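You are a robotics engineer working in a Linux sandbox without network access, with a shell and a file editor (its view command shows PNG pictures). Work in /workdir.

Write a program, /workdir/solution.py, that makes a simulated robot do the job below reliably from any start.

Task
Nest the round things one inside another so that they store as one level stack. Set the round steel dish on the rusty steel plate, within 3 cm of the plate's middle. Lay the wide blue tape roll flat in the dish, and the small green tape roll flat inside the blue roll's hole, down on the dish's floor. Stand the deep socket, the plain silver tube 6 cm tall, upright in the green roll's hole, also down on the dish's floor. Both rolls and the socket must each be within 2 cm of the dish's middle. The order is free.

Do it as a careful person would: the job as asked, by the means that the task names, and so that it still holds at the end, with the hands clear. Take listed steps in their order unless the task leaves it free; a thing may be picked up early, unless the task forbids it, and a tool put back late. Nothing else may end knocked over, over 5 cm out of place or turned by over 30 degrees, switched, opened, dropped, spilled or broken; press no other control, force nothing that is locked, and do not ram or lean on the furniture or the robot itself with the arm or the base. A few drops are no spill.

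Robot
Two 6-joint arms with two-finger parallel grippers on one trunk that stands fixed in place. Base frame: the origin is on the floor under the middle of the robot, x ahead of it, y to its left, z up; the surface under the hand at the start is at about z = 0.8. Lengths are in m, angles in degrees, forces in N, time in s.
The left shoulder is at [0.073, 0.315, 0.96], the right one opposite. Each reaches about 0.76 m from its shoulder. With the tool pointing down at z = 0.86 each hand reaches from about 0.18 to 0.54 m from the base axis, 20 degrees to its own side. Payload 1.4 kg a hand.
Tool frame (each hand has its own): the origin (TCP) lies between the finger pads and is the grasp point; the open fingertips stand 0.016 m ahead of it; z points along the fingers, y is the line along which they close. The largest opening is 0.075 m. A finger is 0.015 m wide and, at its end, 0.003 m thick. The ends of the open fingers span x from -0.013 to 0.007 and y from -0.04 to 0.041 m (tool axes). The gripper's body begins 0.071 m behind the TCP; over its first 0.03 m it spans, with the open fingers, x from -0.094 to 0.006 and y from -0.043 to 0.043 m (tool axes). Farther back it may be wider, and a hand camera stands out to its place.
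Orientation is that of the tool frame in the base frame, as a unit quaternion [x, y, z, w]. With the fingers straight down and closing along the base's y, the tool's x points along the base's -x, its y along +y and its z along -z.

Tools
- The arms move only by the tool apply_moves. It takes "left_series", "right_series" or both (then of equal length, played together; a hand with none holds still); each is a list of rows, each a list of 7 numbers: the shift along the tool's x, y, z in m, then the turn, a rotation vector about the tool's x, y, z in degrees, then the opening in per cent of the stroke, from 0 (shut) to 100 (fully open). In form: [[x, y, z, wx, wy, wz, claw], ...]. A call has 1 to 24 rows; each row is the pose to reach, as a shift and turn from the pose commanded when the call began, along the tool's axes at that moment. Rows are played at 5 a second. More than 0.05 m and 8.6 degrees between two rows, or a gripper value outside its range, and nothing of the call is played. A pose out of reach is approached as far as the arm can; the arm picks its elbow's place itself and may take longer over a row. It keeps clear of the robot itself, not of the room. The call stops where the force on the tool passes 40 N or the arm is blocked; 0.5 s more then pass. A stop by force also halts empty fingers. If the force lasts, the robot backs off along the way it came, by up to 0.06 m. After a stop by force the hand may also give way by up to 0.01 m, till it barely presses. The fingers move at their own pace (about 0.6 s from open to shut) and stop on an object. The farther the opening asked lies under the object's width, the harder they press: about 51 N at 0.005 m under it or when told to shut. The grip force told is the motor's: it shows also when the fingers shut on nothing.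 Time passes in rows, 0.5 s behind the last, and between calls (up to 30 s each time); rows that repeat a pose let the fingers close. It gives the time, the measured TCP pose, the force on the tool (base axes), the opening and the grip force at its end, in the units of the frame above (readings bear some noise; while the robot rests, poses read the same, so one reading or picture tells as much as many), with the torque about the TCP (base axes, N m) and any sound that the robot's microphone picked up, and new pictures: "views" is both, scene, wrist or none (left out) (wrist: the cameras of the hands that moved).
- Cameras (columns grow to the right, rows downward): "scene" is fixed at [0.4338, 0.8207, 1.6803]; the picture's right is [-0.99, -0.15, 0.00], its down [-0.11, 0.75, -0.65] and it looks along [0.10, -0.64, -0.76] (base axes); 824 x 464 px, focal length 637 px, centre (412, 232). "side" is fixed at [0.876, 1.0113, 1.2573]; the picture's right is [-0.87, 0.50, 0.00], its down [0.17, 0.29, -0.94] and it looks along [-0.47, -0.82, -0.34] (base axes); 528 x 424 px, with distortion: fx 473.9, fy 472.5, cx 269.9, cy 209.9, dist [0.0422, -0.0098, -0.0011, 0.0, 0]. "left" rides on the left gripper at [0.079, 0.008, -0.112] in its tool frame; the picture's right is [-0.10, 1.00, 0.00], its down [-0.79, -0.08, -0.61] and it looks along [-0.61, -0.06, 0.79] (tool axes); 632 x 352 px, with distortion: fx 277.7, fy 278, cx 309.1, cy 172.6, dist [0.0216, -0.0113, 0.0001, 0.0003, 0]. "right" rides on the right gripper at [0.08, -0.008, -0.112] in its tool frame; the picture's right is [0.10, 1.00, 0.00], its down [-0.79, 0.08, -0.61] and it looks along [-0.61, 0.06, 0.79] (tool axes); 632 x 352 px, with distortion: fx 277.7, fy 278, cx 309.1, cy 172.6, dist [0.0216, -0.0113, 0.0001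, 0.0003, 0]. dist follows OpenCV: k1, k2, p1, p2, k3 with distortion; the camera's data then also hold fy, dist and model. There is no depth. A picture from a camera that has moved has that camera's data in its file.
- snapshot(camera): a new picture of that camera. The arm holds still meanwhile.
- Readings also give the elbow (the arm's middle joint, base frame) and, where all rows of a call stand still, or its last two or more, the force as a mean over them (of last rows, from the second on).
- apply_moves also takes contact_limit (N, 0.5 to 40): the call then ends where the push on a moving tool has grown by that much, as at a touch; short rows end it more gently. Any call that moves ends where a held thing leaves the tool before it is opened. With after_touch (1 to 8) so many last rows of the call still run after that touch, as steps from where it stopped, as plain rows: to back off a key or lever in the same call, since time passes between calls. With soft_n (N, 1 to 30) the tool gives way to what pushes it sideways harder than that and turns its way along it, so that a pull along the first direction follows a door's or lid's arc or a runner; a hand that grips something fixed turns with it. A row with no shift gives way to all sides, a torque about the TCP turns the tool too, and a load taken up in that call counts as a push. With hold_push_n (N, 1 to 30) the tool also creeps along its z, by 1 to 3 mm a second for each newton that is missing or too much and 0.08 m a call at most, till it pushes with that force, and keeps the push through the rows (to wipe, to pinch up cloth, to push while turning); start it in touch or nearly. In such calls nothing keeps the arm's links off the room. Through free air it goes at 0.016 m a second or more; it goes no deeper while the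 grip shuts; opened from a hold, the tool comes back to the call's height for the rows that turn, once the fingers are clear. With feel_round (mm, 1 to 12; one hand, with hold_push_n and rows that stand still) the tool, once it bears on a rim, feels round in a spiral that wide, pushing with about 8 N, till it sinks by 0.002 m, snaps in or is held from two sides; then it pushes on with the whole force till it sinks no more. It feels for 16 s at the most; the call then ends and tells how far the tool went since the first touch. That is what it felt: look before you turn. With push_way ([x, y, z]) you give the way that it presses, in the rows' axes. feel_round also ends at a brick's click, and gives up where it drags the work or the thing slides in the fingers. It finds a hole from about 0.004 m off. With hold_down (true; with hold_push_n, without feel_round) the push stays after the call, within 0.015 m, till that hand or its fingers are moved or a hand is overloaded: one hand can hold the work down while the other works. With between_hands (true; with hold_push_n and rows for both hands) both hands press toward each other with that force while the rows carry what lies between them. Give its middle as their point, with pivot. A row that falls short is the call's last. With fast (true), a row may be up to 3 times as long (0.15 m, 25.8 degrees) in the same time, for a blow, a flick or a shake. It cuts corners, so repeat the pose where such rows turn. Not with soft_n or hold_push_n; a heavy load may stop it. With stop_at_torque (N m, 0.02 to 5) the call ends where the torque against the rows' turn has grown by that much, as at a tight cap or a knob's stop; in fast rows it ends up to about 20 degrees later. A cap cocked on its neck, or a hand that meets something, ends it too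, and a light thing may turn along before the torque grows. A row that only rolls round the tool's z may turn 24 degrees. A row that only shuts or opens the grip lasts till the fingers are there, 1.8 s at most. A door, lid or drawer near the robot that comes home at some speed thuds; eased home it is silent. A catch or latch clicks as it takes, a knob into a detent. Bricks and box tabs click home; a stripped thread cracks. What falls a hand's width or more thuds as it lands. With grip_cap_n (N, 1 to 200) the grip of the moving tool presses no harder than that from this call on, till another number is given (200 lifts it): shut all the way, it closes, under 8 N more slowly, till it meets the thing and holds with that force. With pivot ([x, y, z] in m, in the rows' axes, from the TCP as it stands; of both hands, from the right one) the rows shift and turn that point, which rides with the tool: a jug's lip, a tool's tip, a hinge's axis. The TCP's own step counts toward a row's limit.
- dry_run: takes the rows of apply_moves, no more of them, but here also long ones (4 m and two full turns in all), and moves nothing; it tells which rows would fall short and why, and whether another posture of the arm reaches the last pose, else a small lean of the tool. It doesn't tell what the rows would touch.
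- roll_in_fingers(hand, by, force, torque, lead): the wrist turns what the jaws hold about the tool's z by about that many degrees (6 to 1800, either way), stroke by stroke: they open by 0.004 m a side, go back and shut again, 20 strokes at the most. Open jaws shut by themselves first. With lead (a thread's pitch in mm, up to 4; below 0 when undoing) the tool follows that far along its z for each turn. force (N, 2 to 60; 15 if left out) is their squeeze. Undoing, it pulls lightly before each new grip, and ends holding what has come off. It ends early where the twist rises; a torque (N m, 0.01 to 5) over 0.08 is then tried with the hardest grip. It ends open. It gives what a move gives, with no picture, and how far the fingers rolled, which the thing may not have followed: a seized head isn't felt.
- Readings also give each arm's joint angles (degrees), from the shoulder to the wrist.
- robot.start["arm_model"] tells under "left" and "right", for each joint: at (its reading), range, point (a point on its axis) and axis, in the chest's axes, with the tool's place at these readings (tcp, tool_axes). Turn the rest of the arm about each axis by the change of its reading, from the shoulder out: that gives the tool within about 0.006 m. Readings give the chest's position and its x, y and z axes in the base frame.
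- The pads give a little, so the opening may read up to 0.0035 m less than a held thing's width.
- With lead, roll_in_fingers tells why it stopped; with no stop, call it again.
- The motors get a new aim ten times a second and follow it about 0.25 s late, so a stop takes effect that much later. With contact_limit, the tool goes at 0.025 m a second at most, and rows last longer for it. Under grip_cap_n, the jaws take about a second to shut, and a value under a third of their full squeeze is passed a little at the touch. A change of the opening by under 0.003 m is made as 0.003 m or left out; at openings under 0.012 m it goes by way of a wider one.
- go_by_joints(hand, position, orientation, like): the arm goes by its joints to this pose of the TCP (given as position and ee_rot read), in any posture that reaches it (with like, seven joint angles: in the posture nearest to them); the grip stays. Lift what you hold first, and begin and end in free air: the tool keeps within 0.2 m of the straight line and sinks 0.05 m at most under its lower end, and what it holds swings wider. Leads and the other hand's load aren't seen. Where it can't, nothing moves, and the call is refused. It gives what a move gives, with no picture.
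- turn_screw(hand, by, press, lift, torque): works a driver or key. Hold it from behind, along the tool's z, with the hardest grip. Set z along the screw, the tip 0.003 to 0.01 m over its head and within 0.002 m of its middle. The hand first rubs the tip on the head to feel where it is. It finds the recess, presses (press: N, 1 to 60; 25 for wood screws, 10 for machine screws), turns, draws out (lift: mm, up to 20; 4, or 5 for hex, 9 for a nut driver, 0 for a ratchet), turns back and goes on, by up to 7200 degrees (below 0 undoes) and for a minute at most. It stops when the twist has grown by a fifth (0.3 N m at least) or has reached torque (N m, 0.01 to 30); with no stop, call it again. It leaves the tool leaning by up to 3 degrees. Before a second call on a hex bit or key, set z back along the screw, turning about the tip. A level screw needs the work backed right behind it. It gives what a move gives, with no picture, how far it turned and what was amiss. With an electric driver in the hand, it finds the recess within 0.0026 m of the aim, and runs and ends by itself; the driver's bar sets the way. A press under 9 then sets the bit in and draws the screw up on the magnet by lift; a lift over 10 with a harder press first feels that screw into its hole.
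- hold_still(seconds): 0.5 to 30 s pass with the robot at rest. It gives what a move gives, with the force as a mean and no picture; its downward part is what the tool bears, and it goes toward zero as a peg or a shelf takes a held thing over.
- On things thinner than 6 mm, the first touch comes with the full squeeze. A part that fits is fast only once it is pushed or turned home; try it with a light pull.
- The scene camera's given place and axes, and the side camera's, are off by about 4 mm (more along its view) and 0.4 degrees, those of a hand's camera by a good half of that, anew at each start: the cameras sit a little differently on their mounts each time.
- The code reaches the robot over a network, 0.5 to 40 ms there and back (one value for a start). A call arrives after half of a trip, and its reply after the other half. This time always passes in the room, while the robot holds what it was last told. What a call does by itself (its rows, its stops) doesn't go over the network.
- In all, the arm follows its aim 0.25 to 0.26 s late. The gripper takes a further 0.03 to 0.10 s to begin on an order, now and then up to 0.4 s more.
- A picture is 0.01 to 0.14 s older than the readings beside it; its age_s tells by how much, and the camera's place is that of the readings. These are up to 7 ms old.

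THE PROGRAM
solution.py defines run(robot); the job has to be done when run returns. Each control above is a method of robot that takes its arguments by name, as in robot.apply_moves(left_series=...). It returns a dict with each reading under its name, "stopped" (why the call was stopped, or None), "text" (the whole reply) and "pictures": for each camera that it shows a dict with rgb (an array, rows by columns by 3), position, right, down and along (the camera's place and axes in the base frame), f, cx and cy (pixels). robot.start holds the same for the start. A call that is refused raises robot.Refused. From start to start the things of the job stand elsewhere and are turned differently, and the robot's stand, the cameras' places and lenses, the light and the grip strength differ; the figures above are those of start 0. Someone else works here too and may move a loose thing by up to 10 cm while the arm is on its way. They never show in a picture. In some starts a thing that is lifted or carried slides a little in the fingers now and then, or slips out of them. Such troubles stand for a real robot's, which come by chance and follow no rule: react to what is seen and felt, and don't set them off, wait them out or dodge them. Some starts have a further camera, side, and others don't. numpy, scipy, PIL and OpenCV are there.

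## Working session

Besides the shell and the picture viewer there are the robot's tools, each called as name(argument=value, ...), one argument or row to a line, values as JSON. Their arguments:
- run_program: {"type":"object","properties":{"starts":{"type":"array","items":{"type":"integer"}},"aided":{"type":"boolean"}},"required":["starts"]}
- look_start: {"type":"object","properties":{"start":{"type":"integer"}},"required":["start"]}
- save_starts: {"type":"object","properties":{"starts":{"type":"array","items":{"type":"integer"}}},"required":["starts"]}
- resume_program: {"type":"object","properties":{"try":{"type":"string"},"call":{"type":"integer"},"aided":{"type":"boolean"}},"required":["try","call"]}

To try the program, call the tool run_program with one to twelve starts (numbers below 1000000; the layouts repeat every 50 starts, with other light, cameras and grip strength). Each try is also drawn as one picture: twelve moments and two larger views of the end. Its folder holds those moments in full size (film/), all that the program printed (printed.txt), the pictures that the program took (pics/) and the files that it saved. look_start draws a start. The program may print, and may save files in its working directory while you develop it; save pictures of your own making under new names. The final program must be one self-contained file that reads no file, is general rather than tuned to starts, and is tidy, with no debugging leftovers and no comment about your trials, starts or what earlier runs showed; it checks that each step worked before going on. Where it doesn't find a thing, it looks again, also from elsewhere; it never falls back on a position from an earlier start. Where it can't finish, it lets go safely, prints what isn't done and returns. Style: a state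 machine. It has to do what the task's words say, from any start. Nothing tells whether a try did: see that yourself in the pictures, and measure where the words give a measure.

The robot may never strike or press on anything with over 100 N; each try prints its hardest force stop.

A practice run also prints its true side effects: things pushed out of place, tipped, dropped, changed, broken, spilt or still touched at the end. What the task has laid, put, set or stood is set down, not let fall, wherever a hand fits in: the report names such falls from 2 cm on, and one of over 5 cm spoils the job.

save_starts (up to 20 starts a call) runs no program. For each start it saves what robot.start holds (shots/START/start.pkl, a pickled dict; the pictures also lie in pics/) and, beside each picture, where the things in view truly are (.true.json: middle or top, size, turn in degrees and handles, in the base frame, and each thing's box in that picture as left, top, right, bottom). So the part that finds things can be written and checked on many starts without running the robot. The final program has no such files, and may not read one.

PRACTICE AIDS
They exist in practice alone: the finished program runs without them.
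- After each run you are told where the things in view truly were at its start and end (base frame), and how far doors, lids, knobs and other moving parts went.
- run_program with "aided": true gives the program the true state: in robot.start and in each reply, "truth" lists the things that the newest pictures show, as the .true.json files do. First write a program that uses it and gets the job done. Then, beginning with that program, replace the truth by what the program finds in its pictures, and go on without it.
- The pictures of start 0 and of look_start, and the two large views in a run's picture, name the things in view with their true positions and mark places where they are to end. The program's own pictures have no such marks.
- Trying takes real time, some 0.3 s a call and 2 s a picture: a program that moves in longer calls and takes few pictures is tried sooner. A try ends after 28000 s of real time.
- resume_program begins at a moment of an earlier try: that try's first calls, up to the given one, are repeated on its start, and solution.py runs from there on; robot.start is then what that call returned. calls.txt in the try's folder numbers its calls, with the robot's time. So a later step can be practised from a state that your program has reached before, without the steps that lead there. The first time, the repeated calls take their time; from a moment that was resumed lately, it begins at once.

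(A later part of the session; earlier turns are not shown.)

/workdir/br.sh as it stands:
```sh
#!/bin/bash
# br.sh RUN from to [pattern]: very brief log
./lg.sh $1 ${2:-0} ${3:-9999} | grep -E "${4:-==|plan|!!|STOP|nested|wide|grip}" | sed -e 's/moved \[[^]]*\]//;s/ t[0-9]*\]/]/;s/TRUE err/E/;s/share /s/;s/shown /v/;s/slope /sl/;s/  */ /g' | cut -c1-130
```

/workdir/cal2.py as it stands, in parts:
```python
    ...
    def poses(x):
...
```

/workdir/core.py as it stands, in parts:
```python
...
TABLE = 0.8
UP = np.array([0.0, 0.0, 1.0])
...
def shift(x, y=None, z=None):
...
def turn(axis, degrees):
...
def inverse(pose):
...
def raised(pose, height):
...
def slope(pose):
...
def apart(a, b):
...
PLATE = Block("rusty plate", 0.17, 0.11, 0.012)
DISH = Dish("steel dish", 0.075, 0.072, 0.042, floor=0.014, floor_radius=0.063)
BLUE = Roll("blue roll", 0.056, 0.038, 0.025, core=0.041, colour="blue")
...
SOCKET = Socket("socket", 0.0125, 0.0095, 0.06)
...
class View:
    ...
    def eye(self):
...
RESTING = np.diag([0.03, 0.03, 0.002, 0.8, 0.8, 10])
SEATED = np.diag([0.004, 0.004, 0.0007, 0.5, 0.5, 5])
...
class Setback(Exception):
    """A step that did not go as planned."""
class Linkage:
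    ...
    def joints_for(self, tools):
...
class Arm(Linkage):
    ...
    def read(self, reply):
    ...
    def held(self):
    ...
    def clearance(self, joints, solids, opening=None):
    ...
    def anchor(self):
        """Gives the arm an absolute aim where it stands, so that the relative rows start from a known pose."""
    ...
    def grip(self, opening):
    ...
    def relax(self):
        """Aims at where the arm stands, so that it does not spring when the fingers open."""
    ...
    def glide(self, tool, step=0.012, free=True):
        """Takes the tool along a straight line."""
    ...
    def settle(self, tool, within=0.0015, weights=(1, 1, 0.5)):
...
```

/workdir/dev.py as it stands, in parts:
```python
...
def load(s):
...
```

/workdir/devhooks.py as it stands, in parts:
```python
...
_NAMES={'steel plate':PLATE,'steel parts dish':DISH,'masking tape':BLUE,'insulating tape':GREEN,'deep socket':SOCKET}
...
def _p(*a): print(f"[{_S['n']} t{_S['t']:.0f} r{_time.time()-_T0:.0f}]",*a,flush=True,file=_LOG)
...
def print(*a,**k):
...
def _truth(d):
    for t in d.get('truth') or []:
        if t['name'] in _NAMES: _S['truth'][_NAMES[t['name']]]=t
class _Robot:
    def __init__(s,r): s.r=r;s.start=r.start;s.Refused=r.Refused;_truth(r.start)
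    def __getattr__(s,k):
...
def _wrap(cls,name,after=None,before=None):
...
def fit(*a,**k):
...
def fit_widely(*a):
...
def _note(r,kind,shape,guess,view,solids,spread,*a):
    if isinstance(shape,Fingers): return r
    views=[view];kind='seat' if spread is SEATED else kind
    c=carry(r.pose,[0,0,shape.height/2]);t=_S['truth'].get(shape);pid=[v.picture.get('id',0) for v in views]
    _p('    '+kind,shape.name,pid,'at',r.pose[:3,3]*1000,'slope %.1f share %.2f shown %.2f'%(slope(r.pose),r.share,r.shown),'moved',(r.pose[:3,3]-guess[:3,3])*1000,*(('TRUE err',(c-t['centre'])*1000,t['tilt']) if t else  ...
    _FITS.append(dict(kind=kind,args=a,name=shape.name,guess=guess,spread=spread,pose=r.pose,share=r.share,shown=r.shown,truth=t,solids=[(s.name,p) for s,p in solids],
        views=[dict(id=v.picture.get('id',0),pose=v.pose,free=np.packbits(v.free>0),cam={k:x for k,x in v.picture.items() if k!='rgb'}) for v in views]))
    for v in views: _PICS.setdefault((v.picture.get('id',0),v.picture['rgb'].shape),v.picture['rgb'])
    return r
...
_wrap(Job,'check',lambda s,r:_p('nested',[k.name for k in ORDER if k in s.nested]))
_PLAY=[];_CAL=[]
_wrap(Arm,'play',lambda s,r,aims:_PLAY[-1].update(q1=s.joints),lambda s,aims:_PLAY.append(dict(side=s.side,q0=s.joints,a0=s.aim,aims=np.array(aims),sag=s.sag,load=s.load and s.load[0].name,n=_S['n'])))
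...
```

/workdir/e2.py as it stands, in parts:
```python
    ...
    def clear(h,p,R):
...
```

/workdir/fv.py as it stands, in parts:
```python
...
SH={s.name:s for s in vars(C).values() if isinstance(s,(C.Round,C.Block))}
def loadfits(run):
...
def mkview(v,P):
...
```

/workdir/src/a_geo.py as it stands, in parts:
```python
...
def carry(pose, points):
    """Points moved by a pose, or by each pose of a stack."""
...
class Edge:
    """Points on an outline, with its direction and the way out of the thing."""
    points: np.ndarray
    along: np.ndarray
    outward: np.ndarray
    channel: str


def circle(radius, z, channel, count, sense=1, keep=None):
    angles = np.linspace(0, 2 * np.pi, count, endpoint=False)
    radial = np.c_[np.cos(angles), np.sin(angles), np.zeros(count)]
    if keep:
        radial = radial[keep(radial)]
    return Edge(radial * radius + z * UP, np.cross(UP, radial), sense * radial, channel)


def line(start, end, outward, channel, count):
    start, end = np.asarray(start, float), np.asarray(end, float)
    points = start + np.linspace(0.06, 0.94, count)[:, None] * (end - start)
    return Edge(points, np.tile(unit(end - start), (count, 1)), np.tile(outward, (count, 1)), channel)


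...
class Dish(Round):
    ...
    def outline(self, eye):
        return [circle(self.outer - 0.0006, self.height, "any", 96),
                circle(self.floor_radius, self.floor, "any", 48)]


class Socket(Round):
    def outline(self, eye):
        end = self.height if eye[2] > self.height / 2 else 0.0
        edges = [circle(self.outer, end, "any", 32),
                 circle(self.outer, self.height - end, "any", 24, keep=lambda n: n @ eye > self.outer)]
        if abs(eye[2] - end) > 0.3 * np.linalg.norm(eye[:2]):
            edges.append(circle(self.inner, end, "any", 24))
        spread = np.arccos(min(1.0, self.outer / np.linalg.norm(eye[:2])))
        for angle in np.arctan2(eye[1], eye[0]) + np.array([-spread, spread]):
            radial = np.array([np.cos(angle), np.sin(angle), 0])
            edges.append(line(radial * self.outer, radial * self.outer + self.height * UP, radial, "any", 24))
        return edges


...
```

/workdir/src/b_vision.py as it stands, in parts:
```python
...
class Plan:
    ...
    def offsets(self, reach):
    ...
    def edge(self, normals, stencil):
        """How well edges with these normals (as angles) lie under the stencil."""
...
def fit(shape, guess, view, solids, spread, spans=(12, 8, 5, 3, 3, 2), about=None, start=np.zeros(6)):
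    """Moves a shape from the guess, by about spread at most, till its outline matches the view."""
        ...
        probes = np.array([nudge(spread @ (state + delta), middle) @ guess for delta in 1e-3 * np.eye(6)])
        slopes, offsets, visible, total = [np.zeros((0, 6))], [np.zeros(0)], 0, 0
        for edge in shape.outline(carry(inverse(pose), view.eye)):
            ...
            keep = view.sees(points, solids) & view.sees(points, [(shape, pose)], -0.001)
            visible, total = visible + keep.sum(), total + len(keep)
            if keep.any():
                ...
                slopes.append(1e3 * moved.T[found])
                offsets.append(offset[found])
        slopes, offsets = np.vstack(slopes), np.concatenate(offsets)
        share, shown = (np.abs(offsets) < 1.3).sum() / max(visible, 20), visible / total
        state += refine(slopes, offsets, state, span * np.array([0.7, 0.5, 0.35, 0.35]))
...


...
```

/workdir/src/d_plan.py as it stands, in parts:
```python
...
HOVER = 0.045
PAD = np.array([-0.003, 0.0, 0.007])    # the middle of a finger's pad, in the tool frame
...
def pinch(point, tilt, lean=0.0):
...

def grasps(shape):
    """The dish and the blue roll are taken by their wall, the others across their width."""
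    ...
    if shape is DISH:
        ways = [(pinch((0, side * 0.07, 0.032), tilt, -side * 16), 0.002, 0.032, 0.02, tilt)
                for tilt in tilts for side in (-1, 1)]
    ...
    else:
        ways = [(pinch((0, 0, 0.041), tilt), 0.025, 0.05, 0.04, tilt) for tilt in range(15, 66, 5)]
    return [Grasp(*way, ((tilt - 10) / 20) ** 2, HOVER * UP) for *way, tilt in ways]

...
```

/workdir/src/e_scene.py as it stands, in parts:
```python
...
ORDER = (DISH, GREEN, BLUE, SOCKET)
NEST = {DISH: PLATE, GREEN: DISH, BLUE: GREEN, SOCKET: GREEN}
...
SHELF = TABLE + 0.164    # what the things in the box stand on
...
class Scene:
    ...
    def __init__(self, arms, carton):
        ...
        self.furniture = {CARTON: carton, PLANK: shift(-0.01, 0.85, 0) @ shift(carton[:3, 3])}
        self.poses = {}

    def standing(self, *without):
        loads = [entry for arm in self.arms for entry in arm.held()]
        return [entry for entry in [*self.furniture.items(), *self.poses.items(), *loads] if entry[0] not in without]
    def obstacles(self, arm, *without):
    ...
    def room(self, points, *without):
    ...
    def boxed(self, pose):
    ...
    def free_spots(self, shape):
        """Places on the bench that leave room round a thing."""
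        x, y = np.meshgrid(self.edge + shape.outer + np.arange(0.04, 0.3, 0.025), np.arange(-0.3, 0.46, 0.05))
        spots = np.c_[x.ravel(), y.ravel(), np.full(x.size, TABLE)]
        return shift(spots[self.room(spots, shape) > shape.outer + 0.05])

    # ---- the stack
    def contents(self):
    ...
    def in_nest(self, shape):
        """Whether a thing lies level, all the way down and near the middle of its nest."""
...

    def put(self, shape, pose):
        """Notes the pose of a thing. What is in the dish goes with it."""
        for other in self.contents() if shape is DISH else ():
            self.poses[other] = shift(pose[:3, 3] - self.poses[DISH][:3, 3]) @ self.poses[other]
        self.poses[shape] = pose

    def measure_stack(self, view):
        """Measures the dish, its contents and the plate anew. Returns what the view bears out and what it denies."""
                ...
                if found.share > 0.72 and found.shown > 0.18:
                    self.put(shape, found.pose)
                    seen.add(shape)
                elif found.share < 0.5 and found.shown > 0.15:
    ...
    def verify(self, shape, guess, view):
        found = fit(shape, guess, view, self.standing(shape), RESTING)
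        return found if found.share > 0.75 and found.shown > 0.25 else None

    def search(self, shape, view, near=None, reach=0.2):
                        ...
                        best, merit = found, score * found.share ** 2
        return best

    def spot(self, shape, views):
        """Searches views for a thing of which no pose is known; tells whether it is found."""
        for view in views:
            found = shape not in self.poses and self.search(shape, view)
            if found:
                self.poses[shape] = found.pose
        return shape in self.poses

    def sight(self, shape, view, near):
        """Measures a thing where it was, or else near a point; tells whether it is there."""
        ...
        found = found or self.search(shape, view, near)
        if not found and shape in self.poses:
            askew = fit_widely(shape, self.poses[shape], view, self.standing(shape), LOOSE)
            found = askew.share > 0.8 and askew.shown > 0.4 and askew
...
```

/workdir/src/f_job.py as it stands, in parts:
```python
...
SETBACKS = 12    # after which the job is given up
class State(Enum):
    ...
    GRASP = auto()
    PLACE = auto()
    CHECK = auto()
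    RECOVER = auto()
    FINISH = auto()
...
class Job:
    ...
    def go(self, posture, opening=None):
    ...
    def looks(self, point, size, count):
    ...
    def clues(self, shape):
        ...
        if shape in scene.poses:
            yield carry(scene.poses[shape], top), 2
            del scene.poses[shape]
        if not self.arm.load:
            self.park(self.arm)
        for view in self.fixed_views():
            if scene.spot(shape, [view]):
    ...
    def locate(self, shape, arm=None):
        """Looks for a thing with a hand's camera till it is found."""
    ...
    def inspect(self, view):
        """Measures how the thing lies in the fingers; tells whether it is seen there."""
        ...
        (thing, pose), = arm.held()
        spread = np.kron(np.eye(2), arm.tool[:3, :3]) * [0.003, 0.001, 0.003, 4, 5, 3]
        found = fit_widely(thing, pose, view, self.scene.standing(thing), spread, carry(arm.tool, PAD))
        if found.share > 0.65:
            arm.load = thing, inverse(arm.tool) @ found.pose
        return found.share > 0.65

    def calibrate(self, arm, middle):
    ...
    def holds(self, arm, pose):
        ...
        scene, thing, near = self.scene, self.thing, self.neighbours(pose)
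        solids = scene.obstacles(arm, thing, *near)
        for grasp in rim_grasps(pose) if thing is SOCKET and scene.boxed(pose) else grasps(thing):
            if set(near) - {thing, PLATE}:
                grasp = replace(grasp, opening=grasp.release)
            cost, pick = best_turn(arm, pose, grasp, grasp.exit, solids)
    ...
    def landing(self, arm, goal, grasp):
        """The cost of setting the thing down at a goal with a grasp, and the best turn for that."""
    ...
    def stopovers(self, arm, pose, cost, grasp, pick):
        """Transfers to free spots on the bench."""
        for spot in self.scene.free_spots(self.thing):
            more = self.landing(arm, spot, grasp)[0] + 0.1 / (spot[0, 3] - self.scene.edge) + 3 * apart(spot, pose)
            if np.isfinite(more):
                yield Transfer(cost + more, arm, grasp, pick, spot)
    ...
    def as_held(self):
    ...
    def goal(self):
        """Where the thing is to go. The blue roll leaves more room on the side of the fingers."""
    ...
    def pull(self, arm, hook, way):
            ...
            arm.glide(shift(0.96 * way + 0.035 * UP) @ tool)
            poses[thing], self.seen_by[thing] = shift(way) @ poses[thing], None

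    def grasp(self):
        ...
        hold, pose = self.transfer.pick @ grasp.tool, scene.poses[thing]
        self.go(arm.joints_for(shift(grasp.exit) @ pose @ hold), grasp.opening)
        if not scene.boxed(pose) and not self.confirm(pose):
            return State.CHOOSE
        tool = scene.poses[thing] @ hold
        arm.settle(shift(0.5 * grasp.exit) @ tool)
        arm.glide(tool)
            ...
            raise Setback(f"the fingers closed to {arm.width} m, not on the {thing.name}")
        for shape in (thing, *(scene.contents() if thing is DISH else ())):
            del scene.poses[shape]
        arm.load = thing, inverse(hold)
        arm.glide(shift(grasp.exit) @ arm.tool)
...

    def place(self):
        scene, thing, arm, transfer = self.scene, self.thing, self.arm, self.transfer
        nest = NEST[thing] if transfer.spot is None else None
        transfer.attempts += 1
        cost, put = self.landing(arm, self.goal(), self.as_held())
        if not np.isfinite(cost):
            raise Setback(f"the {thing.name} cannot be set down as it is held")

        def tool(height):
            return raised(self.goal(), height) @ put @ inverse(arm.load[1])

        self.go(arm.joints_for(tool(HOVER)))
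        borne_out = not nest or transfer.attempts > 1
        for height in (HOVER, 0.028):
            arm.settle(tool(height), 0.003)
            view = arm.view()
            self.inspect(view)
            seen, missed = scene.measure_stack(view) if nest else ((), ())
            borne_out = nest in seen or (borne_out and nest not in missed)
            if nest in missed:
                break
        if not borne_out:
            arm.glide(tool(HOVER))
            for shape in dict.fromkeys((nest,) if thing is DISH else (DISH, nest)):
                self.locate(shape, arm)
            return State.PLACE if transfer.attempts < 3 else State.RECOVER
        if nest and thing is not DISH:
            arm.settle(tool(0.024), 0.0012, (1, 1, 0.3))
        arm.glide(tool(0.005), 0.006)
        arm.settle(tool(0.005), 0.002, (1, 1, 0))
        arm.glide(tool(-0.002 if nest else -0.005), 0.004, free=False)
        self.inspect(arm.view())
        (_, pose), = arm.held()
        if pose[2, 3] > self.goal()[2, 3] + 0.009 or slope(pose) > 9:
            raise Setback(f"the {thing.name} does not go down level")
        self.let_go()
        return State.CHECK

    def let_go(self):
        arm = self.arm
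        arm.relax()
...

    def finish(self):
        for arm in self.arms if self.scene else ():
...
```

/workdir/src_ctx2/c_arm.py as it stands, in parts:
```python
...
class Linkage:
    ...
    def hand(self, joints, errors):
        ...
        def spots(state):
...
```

View /workdir/v/a.png

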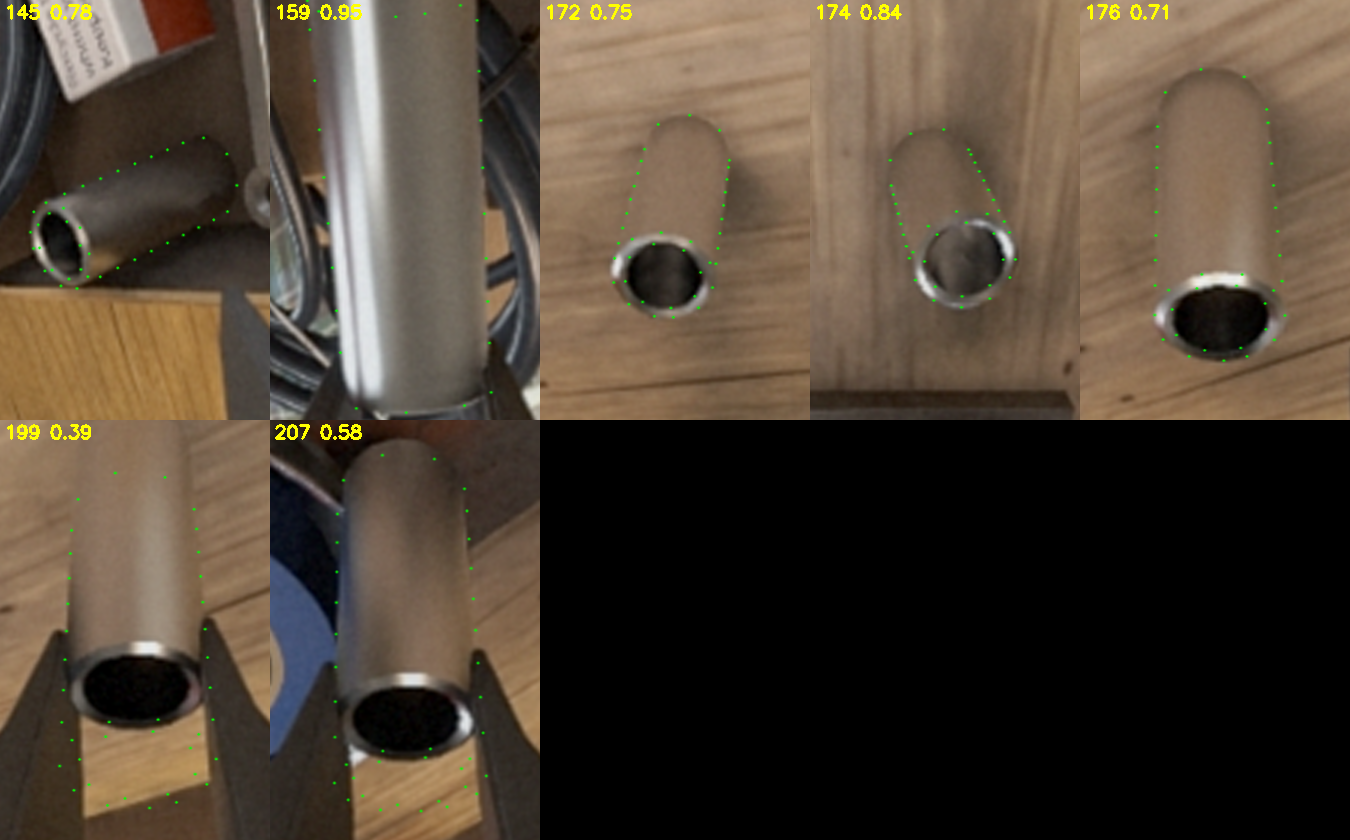

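```bash
cd /workdir
python3 - <<'E'
def sub(f,*pairs):
    s=open(f).read()
    for a,b in pairs:
        assert s.count(a)==1,(f,a,s.count(a))
        s=s.replace(a,b)
    open(f,'w').write(s)
open('ed.py','w').write('''def sub(f,*pairs):
    f='/workdir/'+f;s=open(f).read()
    for a,b in pairs:
        assert s.count(a)==1,(f,a,s.count(a))
        s=s.replace(a,b)
    open(f,'w').write(s)
def between(f,a,b,new):
    f='/workdir/'+f;s=open(f).read();i=s.index(a);j=s.index(b,i)
    open(f,'w').write(s[:i]+new+s[j:])
''')
from ed import *
sub('src/a_geo.py',
('''    channel: str


def circle(radius, z, channel, count, sense=1, keep=None):''','''    channel: str
    weight: float    # low for an edge that is often not to be seen


def circle(radius, z, channel, count, sense=1, keep=None, weight=1.0):'''),
('sense * radial, channel)','sense * radial, channel, weight)'),
('def line(start, end, outward, channel, count):','def line(start, end, outward, channel, count, weight=1.0):'),
('np.tile(outward, (count, 1)), channel)','np.tile(outward, (count, 1)), channel, weight)'),
('circle(self.floor_radius, self.floor, "any", 48)','circle(self.floor_radius, self.floor, "any", 48, weight=0.3)'),
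('''class Socket(Round):
''','''class Socket(Round):
    """Its flanks mirror what lies behind them; its bright end round the dark bore is what shows."""

'''),
('keep=lambda n: n @ eye > self.outer)]\n        if abs','keep=lambda n: n @ eye > self.outer, weight=0.5)]\n        if abs'),
('circle(self.inner, end, "any", 24)','circle(self.inner, end, "dark", 32)'),
('radial, "any", 24))','radial, "any", 20, 0.3))'))
sub('src/b_vision.py',
('slopes, offsets, visible, total = [np.zeros((0, 6))], [np.zeros(0)], 0, 0','slopes, offsets, matched, visible, total = [np.zeros((0, 6))], [np.zeros(0)], 0, 0, 0'),
('visible, total = visible + keep.sum(), total + len(keep)','visible, total = visible + edge.weight * keep.sum(), total + edge.weight * len(keep)'),
('''                offsets.append(offset[found])
''','''                offsets.append(offset[found])
                matched += edge.weight * (np.abs(offset[found]) < 1.3).sum()
'''),
('share, shown = (np.abs(offsets) < 1.3).sum() / max(visible, 20), visible / total','share, shown = matched / max(visible, 16), visible / total'))
E
./build.sh devhooks.py; cat > rf.py <<'E'
"""rf.py name run...: redo logged fits, list share of true and false ones"""
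from fv import *
for run in sys.argv[2:]:
    F,P=loadfits('runs/'+run);tr=[];fa=[];cache={}
    for f in F:
        if sys.argv[1] not in f['name'] or f['kind']=='wide' or not f['truth']: continue
        v=f['views'][0]
        if v['id'] not in cache: cache[v['id']]=mkview(v,P)
        sh=SH[f['name']];r=C.fit(sh,f['guess'],cache[v['id']],[(SH[n],p) for n,p in f['solids']],f['spread'])
        e=(C.carry(r.pose,[0,0,sh.height/2])-f['truth']['centre'])*1000
        (tr if np.linalg.norm(e)<15 else fa).append((v['id'],round(r.share,2),round(r.shown,2),*np.round(e).astype(int).tolist()))
    print(run,'true',*[' '.join(map(str,t))+' |' for t in tr]);print(' false',*[' '.join(map(str,t[:3]))+' |' for t in sorted(fa,key=lambda t:-t[1])[:8]])
E
python3 rf.py socket 011_start1 011_start10
```

```text
011_start1 true 141 1.0 0.8 4 -1 0 | 145 0.89 0.81 -4 -2 -1 | 172 0.82 1.0 -1 1 -1 | 172 0.84 1.0 -1 1 -1 | 174 0.89 1.0 -2 -1 0 | 176 0.84 1.0 0 1 0 | 176 0.85 1.0 0 1 -1 | 178 0.87 1.0 -1 1 0 | 178 0.88 1.0 -1 1 -1 | 180 0.85 1.0 -2 -1 1 | 182 0.85 1.0 0 1 0 | 182 0.88 1.0 0 1 -1 | 184 0.9 1.0 -1 1 -1 | 186 0.89 1.0 0 -1 -1 | 186 0.89 1.0 -1 -1 -1 | 188 0.83 1.0 -1 1 -1 | 188 0.83 1.0 -1 1 -1 | 190 0.87 1.0 -1 -2 -1 | 192 0.88 1.0 0 1 -1 |
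 false 141 0.64 0.86 | 141 0.57 0.81 | 141 0.57 0.82 | 186 0.53 0.79 | 182 0.51 0.79 | 141 0.5 0.8 | 178 0.5 0.43 | 176 0.47 0.79 |
011_start10 true 144 0.81 0.8 -2 -3 0 | 148 1.0 0.81 2 2 0 | 170 0.89 1.0 1 2 -2 | 170 0.89 1.0 1 2 -1 | 173 0.94 0.93 1 2 -2 | 175 0.94 1.0 0 0 -3 | 202 0.9 0.91 1 -4 4 |
 false 144 0.68 1.0 | 144 0.64 0.84 | 144 0.58 0.84 | 144 0.46 1.0 | 144 0.43 0.95 | 144 0.42 0.86 | 173 0.4 1.0 | 144 0.25 0.81 |
```

```bash
cd /workdir && python3 - <<'E'
from ed import *
sub('src/d_plan.py',
('0.002, 0.032, 0.02, tilt)','0.002, 0.032, 0.016, tilt)'),
('pinch((0, 0, 0.041), tilt)','pinch((0, 0, 0.038), tilt)'),
('''def grasps(shape):''','''def edgewise(tool, way):
    """The part of a way along which the fingers can pass what is between them."""
    return way - tool[:3, 1] * (tool[:3, 1] @ way)


def grasps(shape):'''))
sub('src/e_scene.py',
('''        self.poses = {}

''','''        self.poses = {}
        self.riders = {}    # the dish's contents in its frame, while its own pose is unknown

'''),
('''        """Places on the bench that leave room round a thing."""''','''        """Places on the bench with room round a thing, each with the cost of being near others or the edge."""'''),
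('''        return shift(spots[self.room(spots, shape) > shape.outer + 0.05])
''','''        room = self.room(spots + 0.02 * UP, shape) - shape.outer
        costs = 0.1 / (spots[:, 0] - self.edge) + 0.1 / np.maximum(room, 0.01)
        return zip(shift(spots[room > 0.045]), costs[room > 0.045])
'''),
('''    def put(self, shape, pose):
        """Notes the pose of a thing. What is in the dish goes with it."""
        for other in self.contents() if shape is DISH else ():
            self.poses[other] = shift(pose[:3, 3] - self.poses[DISH][:3, 3]) @ self.poses[other]
        self.poses[shape] = pose
''','''    def forget(self, shape):
        for other in self.contents() if shape is DISH else ():
            self.riders[other] = inverse(self.poses[DISH]) @ self.poses.pop(other)
        self.poses.pop(shape, None)
        self.riders.pop(shape, None)

    def put(self, shape, pose):
        """Notes the pose of a thing. What is in the dish goes with it."""
        self.forget(shape)
        self.poses[shape] = pose
        while shape is DISH and self.riders:
            other, lie = self.riders.popitem()
            self.poses[other] = pose @ lie
'''),
('''        return found if found.share > 0.75 and found.shown > 0.25 else None
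''','''        return found if found.share > 0.75 and found.shown > (0.18 if shape is PLATE else 0.25) else None
'''),
('''        return best

    def spot(''','''        return best

    def search_under_dish(self, view):
        """The best match for the plate under the dish, which hides its rust."""
        guesses = shift(*self.poses[DISH][:2, 3], TABLE) @ turn("z", np.arange(0, 180, 10))
        fits = filter(None, (self.verify(PLATE, guess, view) for guess in guesses))
        return max(fits, key=lambda found: found.share ** 3 * found.shown, default=None)

    def spot('''),
('''                self.poses[shape] = found.pose
        return shape in self.poses''','''                self.put(shape, found.pose)
        return shape in self.poses'''),
('''        if not found and shape in self.poses:
            askew''','''        if not found and shape is PLATE and DISH in self.poses and self.poses[DISH][2, 3] > TABLE + 0.006:
            found = self.search_under_dish(view)
        if not found and shape in self.poses and shape in ORDER[:3]:
            askew'''))
sub('src/f_job.py',
('''            yield carry(scene.poses[shape], top), 2
            del scene.poses[shape]
        if not self''','''            yield carry(scene.poses[shape], top), 2
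            scene.forget(shape)
        if shape is PLATE and DISH in scene.poses and scene.poses[DISH][2, 3] > TABLE + 0.006:
            yield scene.poses[DISH][:3, 3], 3
        if not self'''),
('''                del scene.poses[shape]
        if shape is SOCKET''','''                scene.forget(shape)
        if shape is SOCKET'''),
('''        spread = np.kron(np.eye(2), arm.tool[:3, :3]) * [0.003, 0.001, 0.003, 4, 5, 3]
        found = fit_widely(thing, pose, view, self.scene.standing(thing), spread, carry(arm.tool, PAD))
        if found.share > 0.65:
            arm.load = thing, inverse(arm.tool) @ found.pose
        return found.share > 0.65
''','''        axes, pad, solids = np.kron(np.eye(2), arm.tool[:3, :3]), carry(arm.tool, PAD), self.scene.standing(thing)
        found = fit(thing, pose, view, solids, axes * [0.002, 0.001, 0.002, 3, 2, 2], about=pad)
        if found.share < 0.8:
            slid = fit_widely(thing, raised(pose, -0.006), view, solids, axes * [0.006, 0.001, 0.007, 4, 8, 3], pad)
            found = slid if slid.share > found.share + 0.05 else found
        seen = found.share > 0.65 and found.shown > 0.2
        if seen:
            arm.load = thing, inverse(arm.tool) @ found.pose
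        return seen
'''),
('''        solids = scene.obstacles(arm, thing, *near)
''','''        solids = scene.obstacles(arm, thing, *near)
        if thing is DISH and BLUE in near:
            solids.append((replace(BLUE, outer=BLUE.outer - 0.004), scene.poses[BLUE]))
'''),
('''        for spot in self.scene.free_spots(self.thing):
            more = self.landing(arm, spot, grasp)[0] + 0.1 / (spot[0, 3] - self.scene.edge) + 3 * apart(spot, pose)
''','''        for spot, risk in self.scene.free_spots(self.thing):
            more = self.landing(arm, spot, grasp)[0] + risk + 3 * apart(spot, pose)
'''),
('''            poses[thing], self.seen_by[thing] = shift(way) @ poses[thing], None
''','''            self.scene.put(thing, shift(way) @ poses[thing])
            self.seen_by[thing] = None
'''),
('''        self.go(arm.joints_for(shift(grasp.exit) @ pose @ hold), grasp.opening)
''','''        back = edgewise(pose @ hold, grasp.exit)
        self.go(arm.joints_for(shift(back) @ pose @ hold), grasp.opening)
'''),
('arm.settle(shift(0.5 * grasp.exit) @ tool)','arm.settle(shift(0.55 * back) @ tool)'),
('''        for shape in (thing, *(scene.contents() if thing is DISH else ())):
            del scene.poses[shape]
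''','''        scene.forget(thing)
'''))
between('src/f_job.py','    def place(self):','    def finish(self):','''    def place(self):
        scene, thing, arm, transfer = self.scene, self.thing, self.arm, self.transfer
        nest = NEST[thing] if transfer.spot is None else None
        transfer.attempts += 1
        cost, put = self.landing(arm, self.goal(), self.as_held())
        if not np.isfinite(cost):
            raise Setback(f"the {thing.name} cannot be set down as it is held")

        def tool(height):
            return raised(self.goal(), height) @ put @ inverse(arm.load[1])

        self.go(arm.joints_for(tool(HOVER)))
        borne_out = not nest or transfer.attempts > 1
        for height in (HOVER, 0.03):
            arm.settle(tool(height), 0.003)
            view = arm.view()
            self.inspect(view)
            seen, missed = scene.measure_stack(view) if nest else ((), ())
            borne_out = nest in seen or (borne_out and nest not in missed)
            if nest in missed:
                break
        if not borne_out:
            arm.glide(tool(HOVER))
            return State.SEEK
        if nest and thing is not DISH:
            arm.settle(tool(0.025), 0.0012, (1, 1, 0.3))
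        arm.glide(tool(0.006), 0.006)
        if arm.tool[2, 3] < tool(0.012)[2, 3]:
            arm.settle(tool(0.005), 0.002, (1, 1, 0))
        arm.glide(tool(-0.002 if nest else -0.005), 0.004, free=False)
        seen = self.inspect(arm.view())
        (_, pose), = arm.held()
        down = pose[2, 3] < self.goal()[2, 3] + 0.009 and slope(pose) < 9
        if not down and (nest or (seen and transfer.attempts < 5)):
            raise Setback(f"the {thing.name} does not go down level")
        arm.relax()
        arm.grip(transfer.grasp.release)
        arm.load, self.seen_by[thing] = None, None
        scene.put(thing, pose)
        arm.glide(shift(edgewise(arm.tool, HOVER * UP)) @ arm.tool, 0.008)
        return State.CHECK

    def seek(self):
        """Looks for the nest with the load in hand. If the stack has been moved, the load has to wait on the bench."""
        base = PLATE if self.thing is DISH else DISH
        before = self.scene.poses[base]
        self.locate(base, self.arm)
        if self.transfer.attempts >= 3 or (base is DISH and apart(before, self.scene.poses[base]) > 0.008):
            self.set_aside()
        return State.PLACE

    def set_aside(self):
        ways = self.stopovers(self.arm, self.arm.tool, 0.0, self.as_held(), self.transfer.pick)
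        self.transfer.spot = min(ways, key=lambda way: way.cost, default=self.transfer).spot

    def check(self):
        """Looks at the stack from up to three sides and notes what is well nested."""
        scene = self.scene
        expected, self.nested = self.nested | ({self.thing} if self.transfer.spot is None else set()), set()
        if not expected:
            return State.CHOOSE
        if DISH not in scene.poses:
            self.locate(DISH)
        point = carry(scene.poses[DISH], DISH.height * UP)
        for view in self.looks(point, DISH.outer - 0.03, 3):
            if self.sight(DISH, view, point):
                seen, missed = scene.measure_stack(view)
                doubts = (expected - seen) | (missed & {PLATE})
                if doubts:
                    lost = {shape for shape in (*ORDER, PLATE) if shape in doubts and not scene.sight(shape, view, point)}
                    seen = scene.measure_stack(view)[0] - ({DISH} if PLATE in lost else set())
                self.nested |= {shape for shape in seen & expected if scene.in_nest(shape)}
            if self.nested == expected:
                break
        for shape in expected:
            self.seen_by[shape] = self.arm if shape in self.nested else None
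        if DISH not in self.nested:
            self.seen_by[PLATE] = None
        return State.CHOOSE

    def recover(self):
        """Frees the hand, finds out whether it still holds the thing and picks the way on."""
        arm, scene, transfer = self.arm, self.scene, self.transfer
        if not self.surveyed:
            return State.SURVEY if self.setbacks < 3 else State.FINISH
        arm.grip(arm.opening if arm.load or not transfer else max(arm.opening, transfer.grasp.opening))
        if arm.load and (arm.width < transfer.grasp.width - 0.005
                         or (self.thing is DISH and not self.inspect(arm.view()))):
            (thing, pose), = arm.held()
            arm.load = None
            scene.put(thing, shift(*pose[:2, 3], SHELF if scene.boxed(raised(pose, -0.08)) else TABLE))
            arm.grip(transfer.grasp.release)
        if arm.clearance(arm.joints, scene.obstacles(arm)) < 0.012:
            arm.glide(raised(arm.tool, HOVER))
        arm.anchor()
        self.seen_by.clear()
        if not arm.load:
            return State.CHECK if transfer else State.CHOOSE
        if transfer.attempts >= 2 or self.setbacks >= SETBACKS or NEST[self.thing] not in scene.poses:
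            self.set_aside()
        return State.PLACE

''')
sub('src/f_job.py',("    PLACE = auto()\n","    PLACE = auto()\n    SEEK = auto()\n"))
sub('devhooks.py',
("        if t['name'] in _NAMES: _S['truth'][_NAMES[t['name']]]=t",
"""        if t['name'] in _NAMES:
            k=_NAMES[t['name']];o=_S['truth'].get(k);_S['truth'][k]=t;j=_S.get('job')
            if o and j and not (j.arm.load and j.thing is k) and (np.linalg.norm(np.subtract(o['centre'],t['centre']))>.02 or abs(o['tilt']-t['tilt'])>15): _p('MOVED',k.name,np.array(o['centre'])*1000,np.array(t['centre'])*1000,'yaw',o['yaw'],t['yaw'],'tilt',t['tilt'])"""),
("_PLAY=[];","_wrap(Job,'run',before=lambda s:_S.update(job=s))\n_PLAY=[];"),
("    if isinstance(shape,Fingers): return r\n    views=[view];kind='seat' if spread is SEATED else kind\n","    if isinstance(shape,Fingers): return r\n    views=[view];kind='seat' if spread is SEATED else 'hand' if kind=='fit' and spread is not RESTING else kind\n"))
E
sed -i 's/==|plan|!!|STOP|nested|wide|grip/==|plan |!!|STOP|nested|MOVED/' br.sh; ./build.sh devhooks.py
```

```text
(no output)
```

run_program(
  starts=[0,1,3,5,23,25],
  aided=true,
)

```text
start 0: the program ran to its end; ended at 254 s after 137 calls; force stops 0; side effects: none; picture: runs/012_start0/film.png
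truly, at the start (base frame, m): steel parts dish middle [0.593, 0.346, 0.821], turned -159.0 degrees; steel plate middle [0.568, -0.032, 0.806], turned 57.0 degrees; masking tape middle [0.469, -0.299, 0.812], turned -59.0 degrees; insulating tape middle [0.755, 0.196, 0.809], turned -165.0 degrees; deep socket middle [0.768, 0.065, 0.994], turned -90.0 degrees; drift punch middle [0.725, -0.178, 0.976], turned -70.0 degrees; red pail middle [0.724, -0.45, 0.98], turned -90.0 degrees; ball bearing race middle [0.71, -0.118, 0.97], turned -90.0 degrees; rusty 11 mm combination wrench middle [0.768, -0.195, 0.968], turned -2.0 degrees; 9 mm combination wrench middle [0.763, -0.165, 0.968], turned -10.0 degrees; pail handle middle [0.678, -0.581, 1.023], turned to -0.0 degrees (shut 0.0, open 237.0); rusty 11 mm combination wrench middle [0.703, 0.002, 0.968], turned -88.0 degrees; spark plug box middle [0.807, -0.179, 0.986], turned -60.0 degrees; steel case lid middle [0.767, -0.068, 0.961], turned to -0.0 degrees (shut 0.0, open 100.0); 3/8 in combination wrench middle [0.72, 0.001, 0.975], turned -76.0 degrees
truly, at the end (base frame, m): steel parts dish middle [0.567, -0.035, 0.833], turned 135.0 degrees; steel plate middle [0.568, -0.032, 0.806], turned 57.0 degrees; masking tape middle [0.469, -0.299, 0.812], turned -59.0 degrees; insulating tape middle [0.755, 0.196, 0.809], turned -165.0 degrees; deep socket middle [0.768, 0.065, 0.994], turned -90.0 degrees
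truly, parts that move: pail handle turns from 0 (shut) to 237 (open) degrees: -0 at the start, -0 to -0 on the way, -0 at the end; steel case lid turns from 0 (shut) to 100 (open) degrees: -0 at the start, -0 to -0 on the way, -0 at the end
drag: no grasp fits the green roll where it is
drag: no grasp fits the green roll where it is
drag: no grasp fits the green roll where it is
drag: no grasp fits the green roll where it is
drag: no grasp fits the green roll where it is
drag: no grasp fits the green roll where it is
drag: no grasp fits the green roll where it is
drag: no grasp fits the green roll where it is
drag: no grasp fits the green roll where it is
drag: no grasp fits the green roll where it is
Not in place: green roll, blue roll, socket

start 1: the program ran to its end; ended at 394 s after 233 calls; force stops 0; side effects: none; picture: runs/012_start1/film.png
truly, at the start (base frame, m): steel parts dish middle [0.423, 0.243, 0.821], turned -42.0 degrees; steel plate middle [0.439, -0.015, 0.806], turned -94.0 degrees; masking tape middle [0.469, -0.205, 0.812], turned -26.0 degrees; insulating tape middle [0.621, 0.205, 0.809], turned -112.0 degrees; deep socket middle [0.718, 0.065, 0.994], turned -90.0 degrees; drift punch middle [0.675, -0.178, 0.976], turned -70.0 degrees; red pail middle [0.674, -0.45, 0.98], turned -90.0 degrees; ball bearing race middle [0.66, -0.118, 0.97], turned -90.0 degrees; rusty 11 mm combination wrench middle [0.718, -0.195, 0.968], turned -2.0 degrees; 9 mm combination wrench middle [0.713, -0.165, 0.968], turned -10.0 degrees; spark plug box middle [0.757, -0.179, 0.986], turned -60.0 degrees; rusty 11 mm combination wrench middle [0.653, 0.002, 0.968], turned -88.0 degrees; steel case lid middle [0.717, -0.068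, 0.961], turned to -0.0 degrees (shut 0.0, open 100.0); 3/8 in combination wrench middle [0.67, 0.001, 0.975], turned -76.0 degrees; 10 mm combination wrench middle [0.685, 0.011, 0.968], turned -94.0 degrees
truly, at the end (base frame, m): steel parts dish middle [0.441, -0.017, 0.833], turned -73.0 degrees; steel plate middle [0.439, -0.015, 0.806], turned -94.0 degrees; masking tape middle [0.44, -0.016, 0.838], turned -11.0 degrees; insulating tape middle [0.437, -0.014, 0.835], turned -155.0 degrees; deep socket middle [0.436, -0.014, 0.856], turned -108.0 degrees; red pail middle [0.674, -0.45, 0.98], turned -90.0 degrees
truly, parts that move: steel case lid turns from 0 (shut) to 100 (open) degrees: -0 at the start, -0 to -0 on the way, -0 at the end
All four things are nested on the plate.

start 3: the program ran to its end; ended at 690 s after 307 calls; force stops 0; side effects: none; picture: runs/012_start3/film.png
truly, at the start (base frame, m): steel parts dish middle [0.425, 0.348, 0.821], turned -172.0 degrees; steel plate middle [0.449, 0.07, 0.806], turned -164.0 degrees; masking tape middle [0.423, -0.152, 0.812], turned 152.0 degrees; insulating tape middle [0.669, 0.226, 0.809], turned -59.0 degrees; deep socket middle [0.718, 0.115, 0.994], turned -90.0 degrees; red pail middle [0.674, -0.4, 0.98], turned -90.0 degrees; bit brace middle [0.708, -0.365, 0.963], turned 32.0 degrees; drift punch middle [0.675, -0.128, 0.976], turned -70.0 degrees; ball bearing race middle [0.66, -0.068, 0.97], turned -90.0 degrees; rusty 11 mm combination wrench middle [0.718, -0.145, 0.968], turned -2.0 degrees; screw jack middle [0.715, -0.478, 0.921], turned -90.0 degrees; rusty 11 mm combination wrench middle [0.653, 0.052, 0.968], turned -88.0 degrees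; 9 mm combination wrench middle [0.713, -0.115, 0.968], turned -10.0 degrees; 3/8 in combination wrench middle [0.67, 0.051, 0.975], turned -76.0 degrees; 10 mm combination wrench middle [0.685, 0.061, 0.968], turned -94.0 degrees; perforated steel strip middle [0.752, -0.441, 1.027], turned -92.0 degrees
truly, at the end (base frame, m): steel parts dish middle [0.447, 0.07, 0.833], turned 154.0 degrees; steel plate middle [0.449, 0.07, 0.806], turned -164.0 degrees; masking tape middle [0.446, 0.071, 0.838], turned -168.0 degrees; insulating tape middle [0.451, 0.068, 0.835], turned -72.0 degrees; deep socket middle [0.45, 0.067, 0.856], turned -95.0 degrees; pail handle middle [0.628, -0.531, 1.023], turned to -0.0 degrees (shut 0.0, open 237.0); red pail middle [0.674, -0.4, 0.98], turned -90.0 degrees; bit brace middle [0.708, -0.365, 0.963], turned 32.0 degrees
truly, parts that move: steel case lid turns from 0 (shut) to 100 (open) degrees: -0 at the start, -0 to -0 on the way, -0 at the end; pail handle turns from 0 (shut) to 237 (open) degrees: -0 at the start, -0 to -0 on the way, -0 at the end
plan: the socket is not to be found
plan: the socket is not to be found
grasp: the socket is not seen in the fingers
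All four things are nested on the plate.

start 5: the program ran to its end; ended at 450 s after 195 calls; force stops 0; side effects: none; picture: runs/012_start5/film.png
truly, at the start (base frame, m): steel parts dish middle [0.47, 0.282, 0.821], turned 149.0 degrees; steel plate middle [0.501, -0.087, 0.806], turned -160.0 degrees; masking tape middle [0.515, -0.269, 0.812], turned -164.0 degrees; insulating tape middle [0.762, 0.118, 0.809], turned -134.0 degrees; deep socket middle [0.718, 0.015, 0.994], turned -90.0 degrees; drift punch middle [0.675, -0.228, 0.976], turned -70.0 degrees; ball bearing race middle [0.66, -0.168, 0.97], turned -90.0 degrees; rusty 11 mm combination wrench middle [0.718, -0.245, 0.968], turned -2.0 degrees; 9 mm combination wrench middle [0.713, -0.215, 0.968], turned -10.0 degrees; red pail middle [0.674, -0.5, 0.98], turned -90.0 degrees; rusty 11 mm combination wrench middle [0.653, -0.048, 0.968], turned -88.0 degrees; steel case lid middle [0.717, -0.118, 0.961], turned to -0.0 degrees (shut 0.0, open 100.0); spark plug box middle [0.757, -0.229, 0.986], turned -60.0 degrees; 3/8 in combination wrench middle [0.67, -0.049, 0.975], turned -76.0 degrees; 10 mm combination wrench middle [0.685, -0.039, 0.968], turned -94.0 degrees; rivet tin middle [0.72, -0.05, 0.982], turned -82.0 degrees
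truly, at the end (base frame, m): steel parts dish middle [0.501, -0.091, 0.833], turned 133.0 degrees; steel plate middle [0.501, -0.087, 0.806], turned -160.0 degrees; masking tape middle [0.515, -0.269, 0.812], turned -164.0 degrees; insulating tape middle [0.762, 0.118, 0.809], turned -134.0 degrees; deep socket middle [0.718, 0.015, 0.994], turned -90.0 degrees; red pail middle [0.674, -0.5, 0.98], turned -90.0 degrees; pail handle middle [0.628, -0.631, 1.023], turned to -0.0 degrees (shut 0.0, open 237.0)
truly, parts that move: steel case lid turns from 0 (shut) to 100 (open) degrees: -0 at the start, -0 to -0 on the way, -0 at the end; pail handle turns from 0 (shut) to 237 (open) degrees: -0 at the start, -0 to -0 on the way, -0 at the end
drag: no grasp fits the green roll where it is
drag: no grasp fits the green roll where it is
drag: no grasp fits the green roll where it is
drag: no grasp fits the green roll where it is
drag: no grasp fits the green roll where it is
drag: no grasp fits the green roll where it is
drag: no grasp fits the green roll where it is
drag: no grasp fits the green roll where it is
drag: no grasp fits the green roll where it is
drag: no grasp fits the green roll where it is
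Not in place: green roll, blue roll, socket

start 23: the program ran to its end; ended at 374 s after 200 calls; force stops 0; side effects: none; picture: runs/012_start23/film.png
truly, at the start (base frame, m): steel parts dish middle [0.54, 0.419, 0.821], turned 83.0 degrees; steel plate middle [0.367, 0.158, 0.806], turned -33.0 degrees; masking tape middle [0.356, -0.185, 0.812], turned -168.0 degrees; insulating tape middle [0.719, 0.26, 0.809], turned 16.0 degrees; deep socket middle [0.668, 0.165, 0.994], turned -90.0 degrees; red pail middle [0.624, -0.35, 0.98], turned -90.0 degrees; pail handle middle [0.578, -0.481, 1.023], turned to -0.0 degrees (shut 0.0, open 237.0); drift punch middle [0.625, -0.078, 0.976], turned -70.0 degrees; rusty 11 mm combination wrench middle [0.668, -0.095, 0.968], turned -2.0 degrees; ball bearing race middle [0.61, -0.018, 0.97], turned -90.0 degrees; perforated steel strip middle [0.702, -0.391, 1.027], turned -92.0 degrees; 9 mm combination wrench middle [0.663, -0.065, 0.968], turned -10.0 degrees
truly, at the end (base frame, m): steel parts dish middle [0.367, 0.155, 0.833], turned 37.0 degrees; steel plate middle [0.367, 0.158, 0.806], turned -33.0 degrees; masking tape middle [0.369, 0.155, 0.838], turned -143.0 degrees; insulating tape middle [0.365, 0.15, 0.835], turned -26.0 degrees; deep socket middle [0.364, 0.15, 0.856], turned -99.0 degrees; pail handle middle [0.578, -0.481, 1.023], turned to -0.0 degrees (shut 0.0, open 237.0); red pail middle [0.624, -0.35, 0.98], turned -90.0 degrees; perforated steel strip middle [0.702, -0.391, 1.027], turned -92.0 degrees
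truly, parts that move: pail handle turns from 0 (shut) to 237 (open) degrees: -0 at the start, -0 to -0 on the way, -0 at the end; steel case lid turns from 0 (shut) to 100 (open) degrees: -0 at the start, -0 to -0 on the way, -0 at the end
All four things are nested on the plate.

start 25: the program ran to its end; ended at 398 s after 211 calls; force stops 0; side effects: none; picture: runs/012_start25/film.png
truly, at the start (base frame, m): steel parts dish middle [0.386, 0.338, 0.821], turned 10.0 degrees; steel plate middle [0.445, 0.031, 0.806], turned 100.0 degrees; masking tape middle [0.292, -0.106, 0.812], turned 163.0 degrees; insulating tape middle [0.545, 0.375, 0.809], turned -99.0 degrees; deep socket middle [0.618, 0.115, 0.994], turned -90.0 degrees; drift punch middle [0.575, -0.128, 0.976], turned -70.0 degrees; ball bearing race middle [0.56, -0.068, 0.97], turned -90.0 degrees; bit brace middle [0.608, -0.365, 0.963], turned 32.0 degrees; rusty 11 mm combination wrench middle [0.618, -0.145, 0.968], turned -2.0 degrees; 9 mm combination wrench middle [0.613, -0.115, 0.968], turned -10.0 degrees; red pail middle [0.574, -0.4, 0.98], turned -90.0 degrees; spark plug box middle [0.657, -0.129, 0.986], turned -60.0 degrees; rusty 11 mm combination wrench middle [0.553, 0.052, 0.968], turned -88.0 degrees; 10 mm combination wrench middle [0.585, 0.061, 0.968], turned -94.0 degrees; 3/8 in combination wrench middle [0.57, 0.051, 0.975], turned -76.0 degrees; steel case lid middle [0.617, -0.018, 0.961], turned to -0.0 degrees (shut 0.0, open 100.0)
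truly, at the end (base frame, m): steel parts dish middle [0.443, 0.035, 0.833], turned -33.0 degrees; steel plate middle [0.445, 0.031, 0.806], turned 100.0 degrees; masking tape middle [0.443, 0.034, 0.838], turned -172.0 degrees; insulating tape middle [0.446, 0.037, 0.835], turned -119.0 degrees; deep socket middle [0.445, 0.037, 0.856], turned -74.0 degrees; pail handle middle [0.528, -0.531, 1.023], turned to -0.0 degrees (shut 0.0, open 237.0); red pail middle [0.574, -0.4, 0.98], turned -90.0 degrees; bit brace middle [0.608, -0.365, 0.963], turned 32.0 degrees; perforated steel strip middle [0.652, -0.441, 1.027], turned -92.0 degrees; drift punch middle [0.575, -0.128, 0.976], turned -70.0 degrees; flat file middle [0.684, -0.366, 0.998], turned -92.0 degrees
truly, parts that move: steel case lid turns from 0 (shut) to 100 (open) degrees: -0 at the start, -0 to -0 on the way, -0 at the end; pail handle turns from 0 (shut) to 237 (open) degrees: -0 at the start, -0 to -0 on the way, -0 at the end
place: the left arm stopped: stopped in row 11 (left hand): the held thing left the tool; the commanded pose is now the measured one
All four things are nested on the plate.
```

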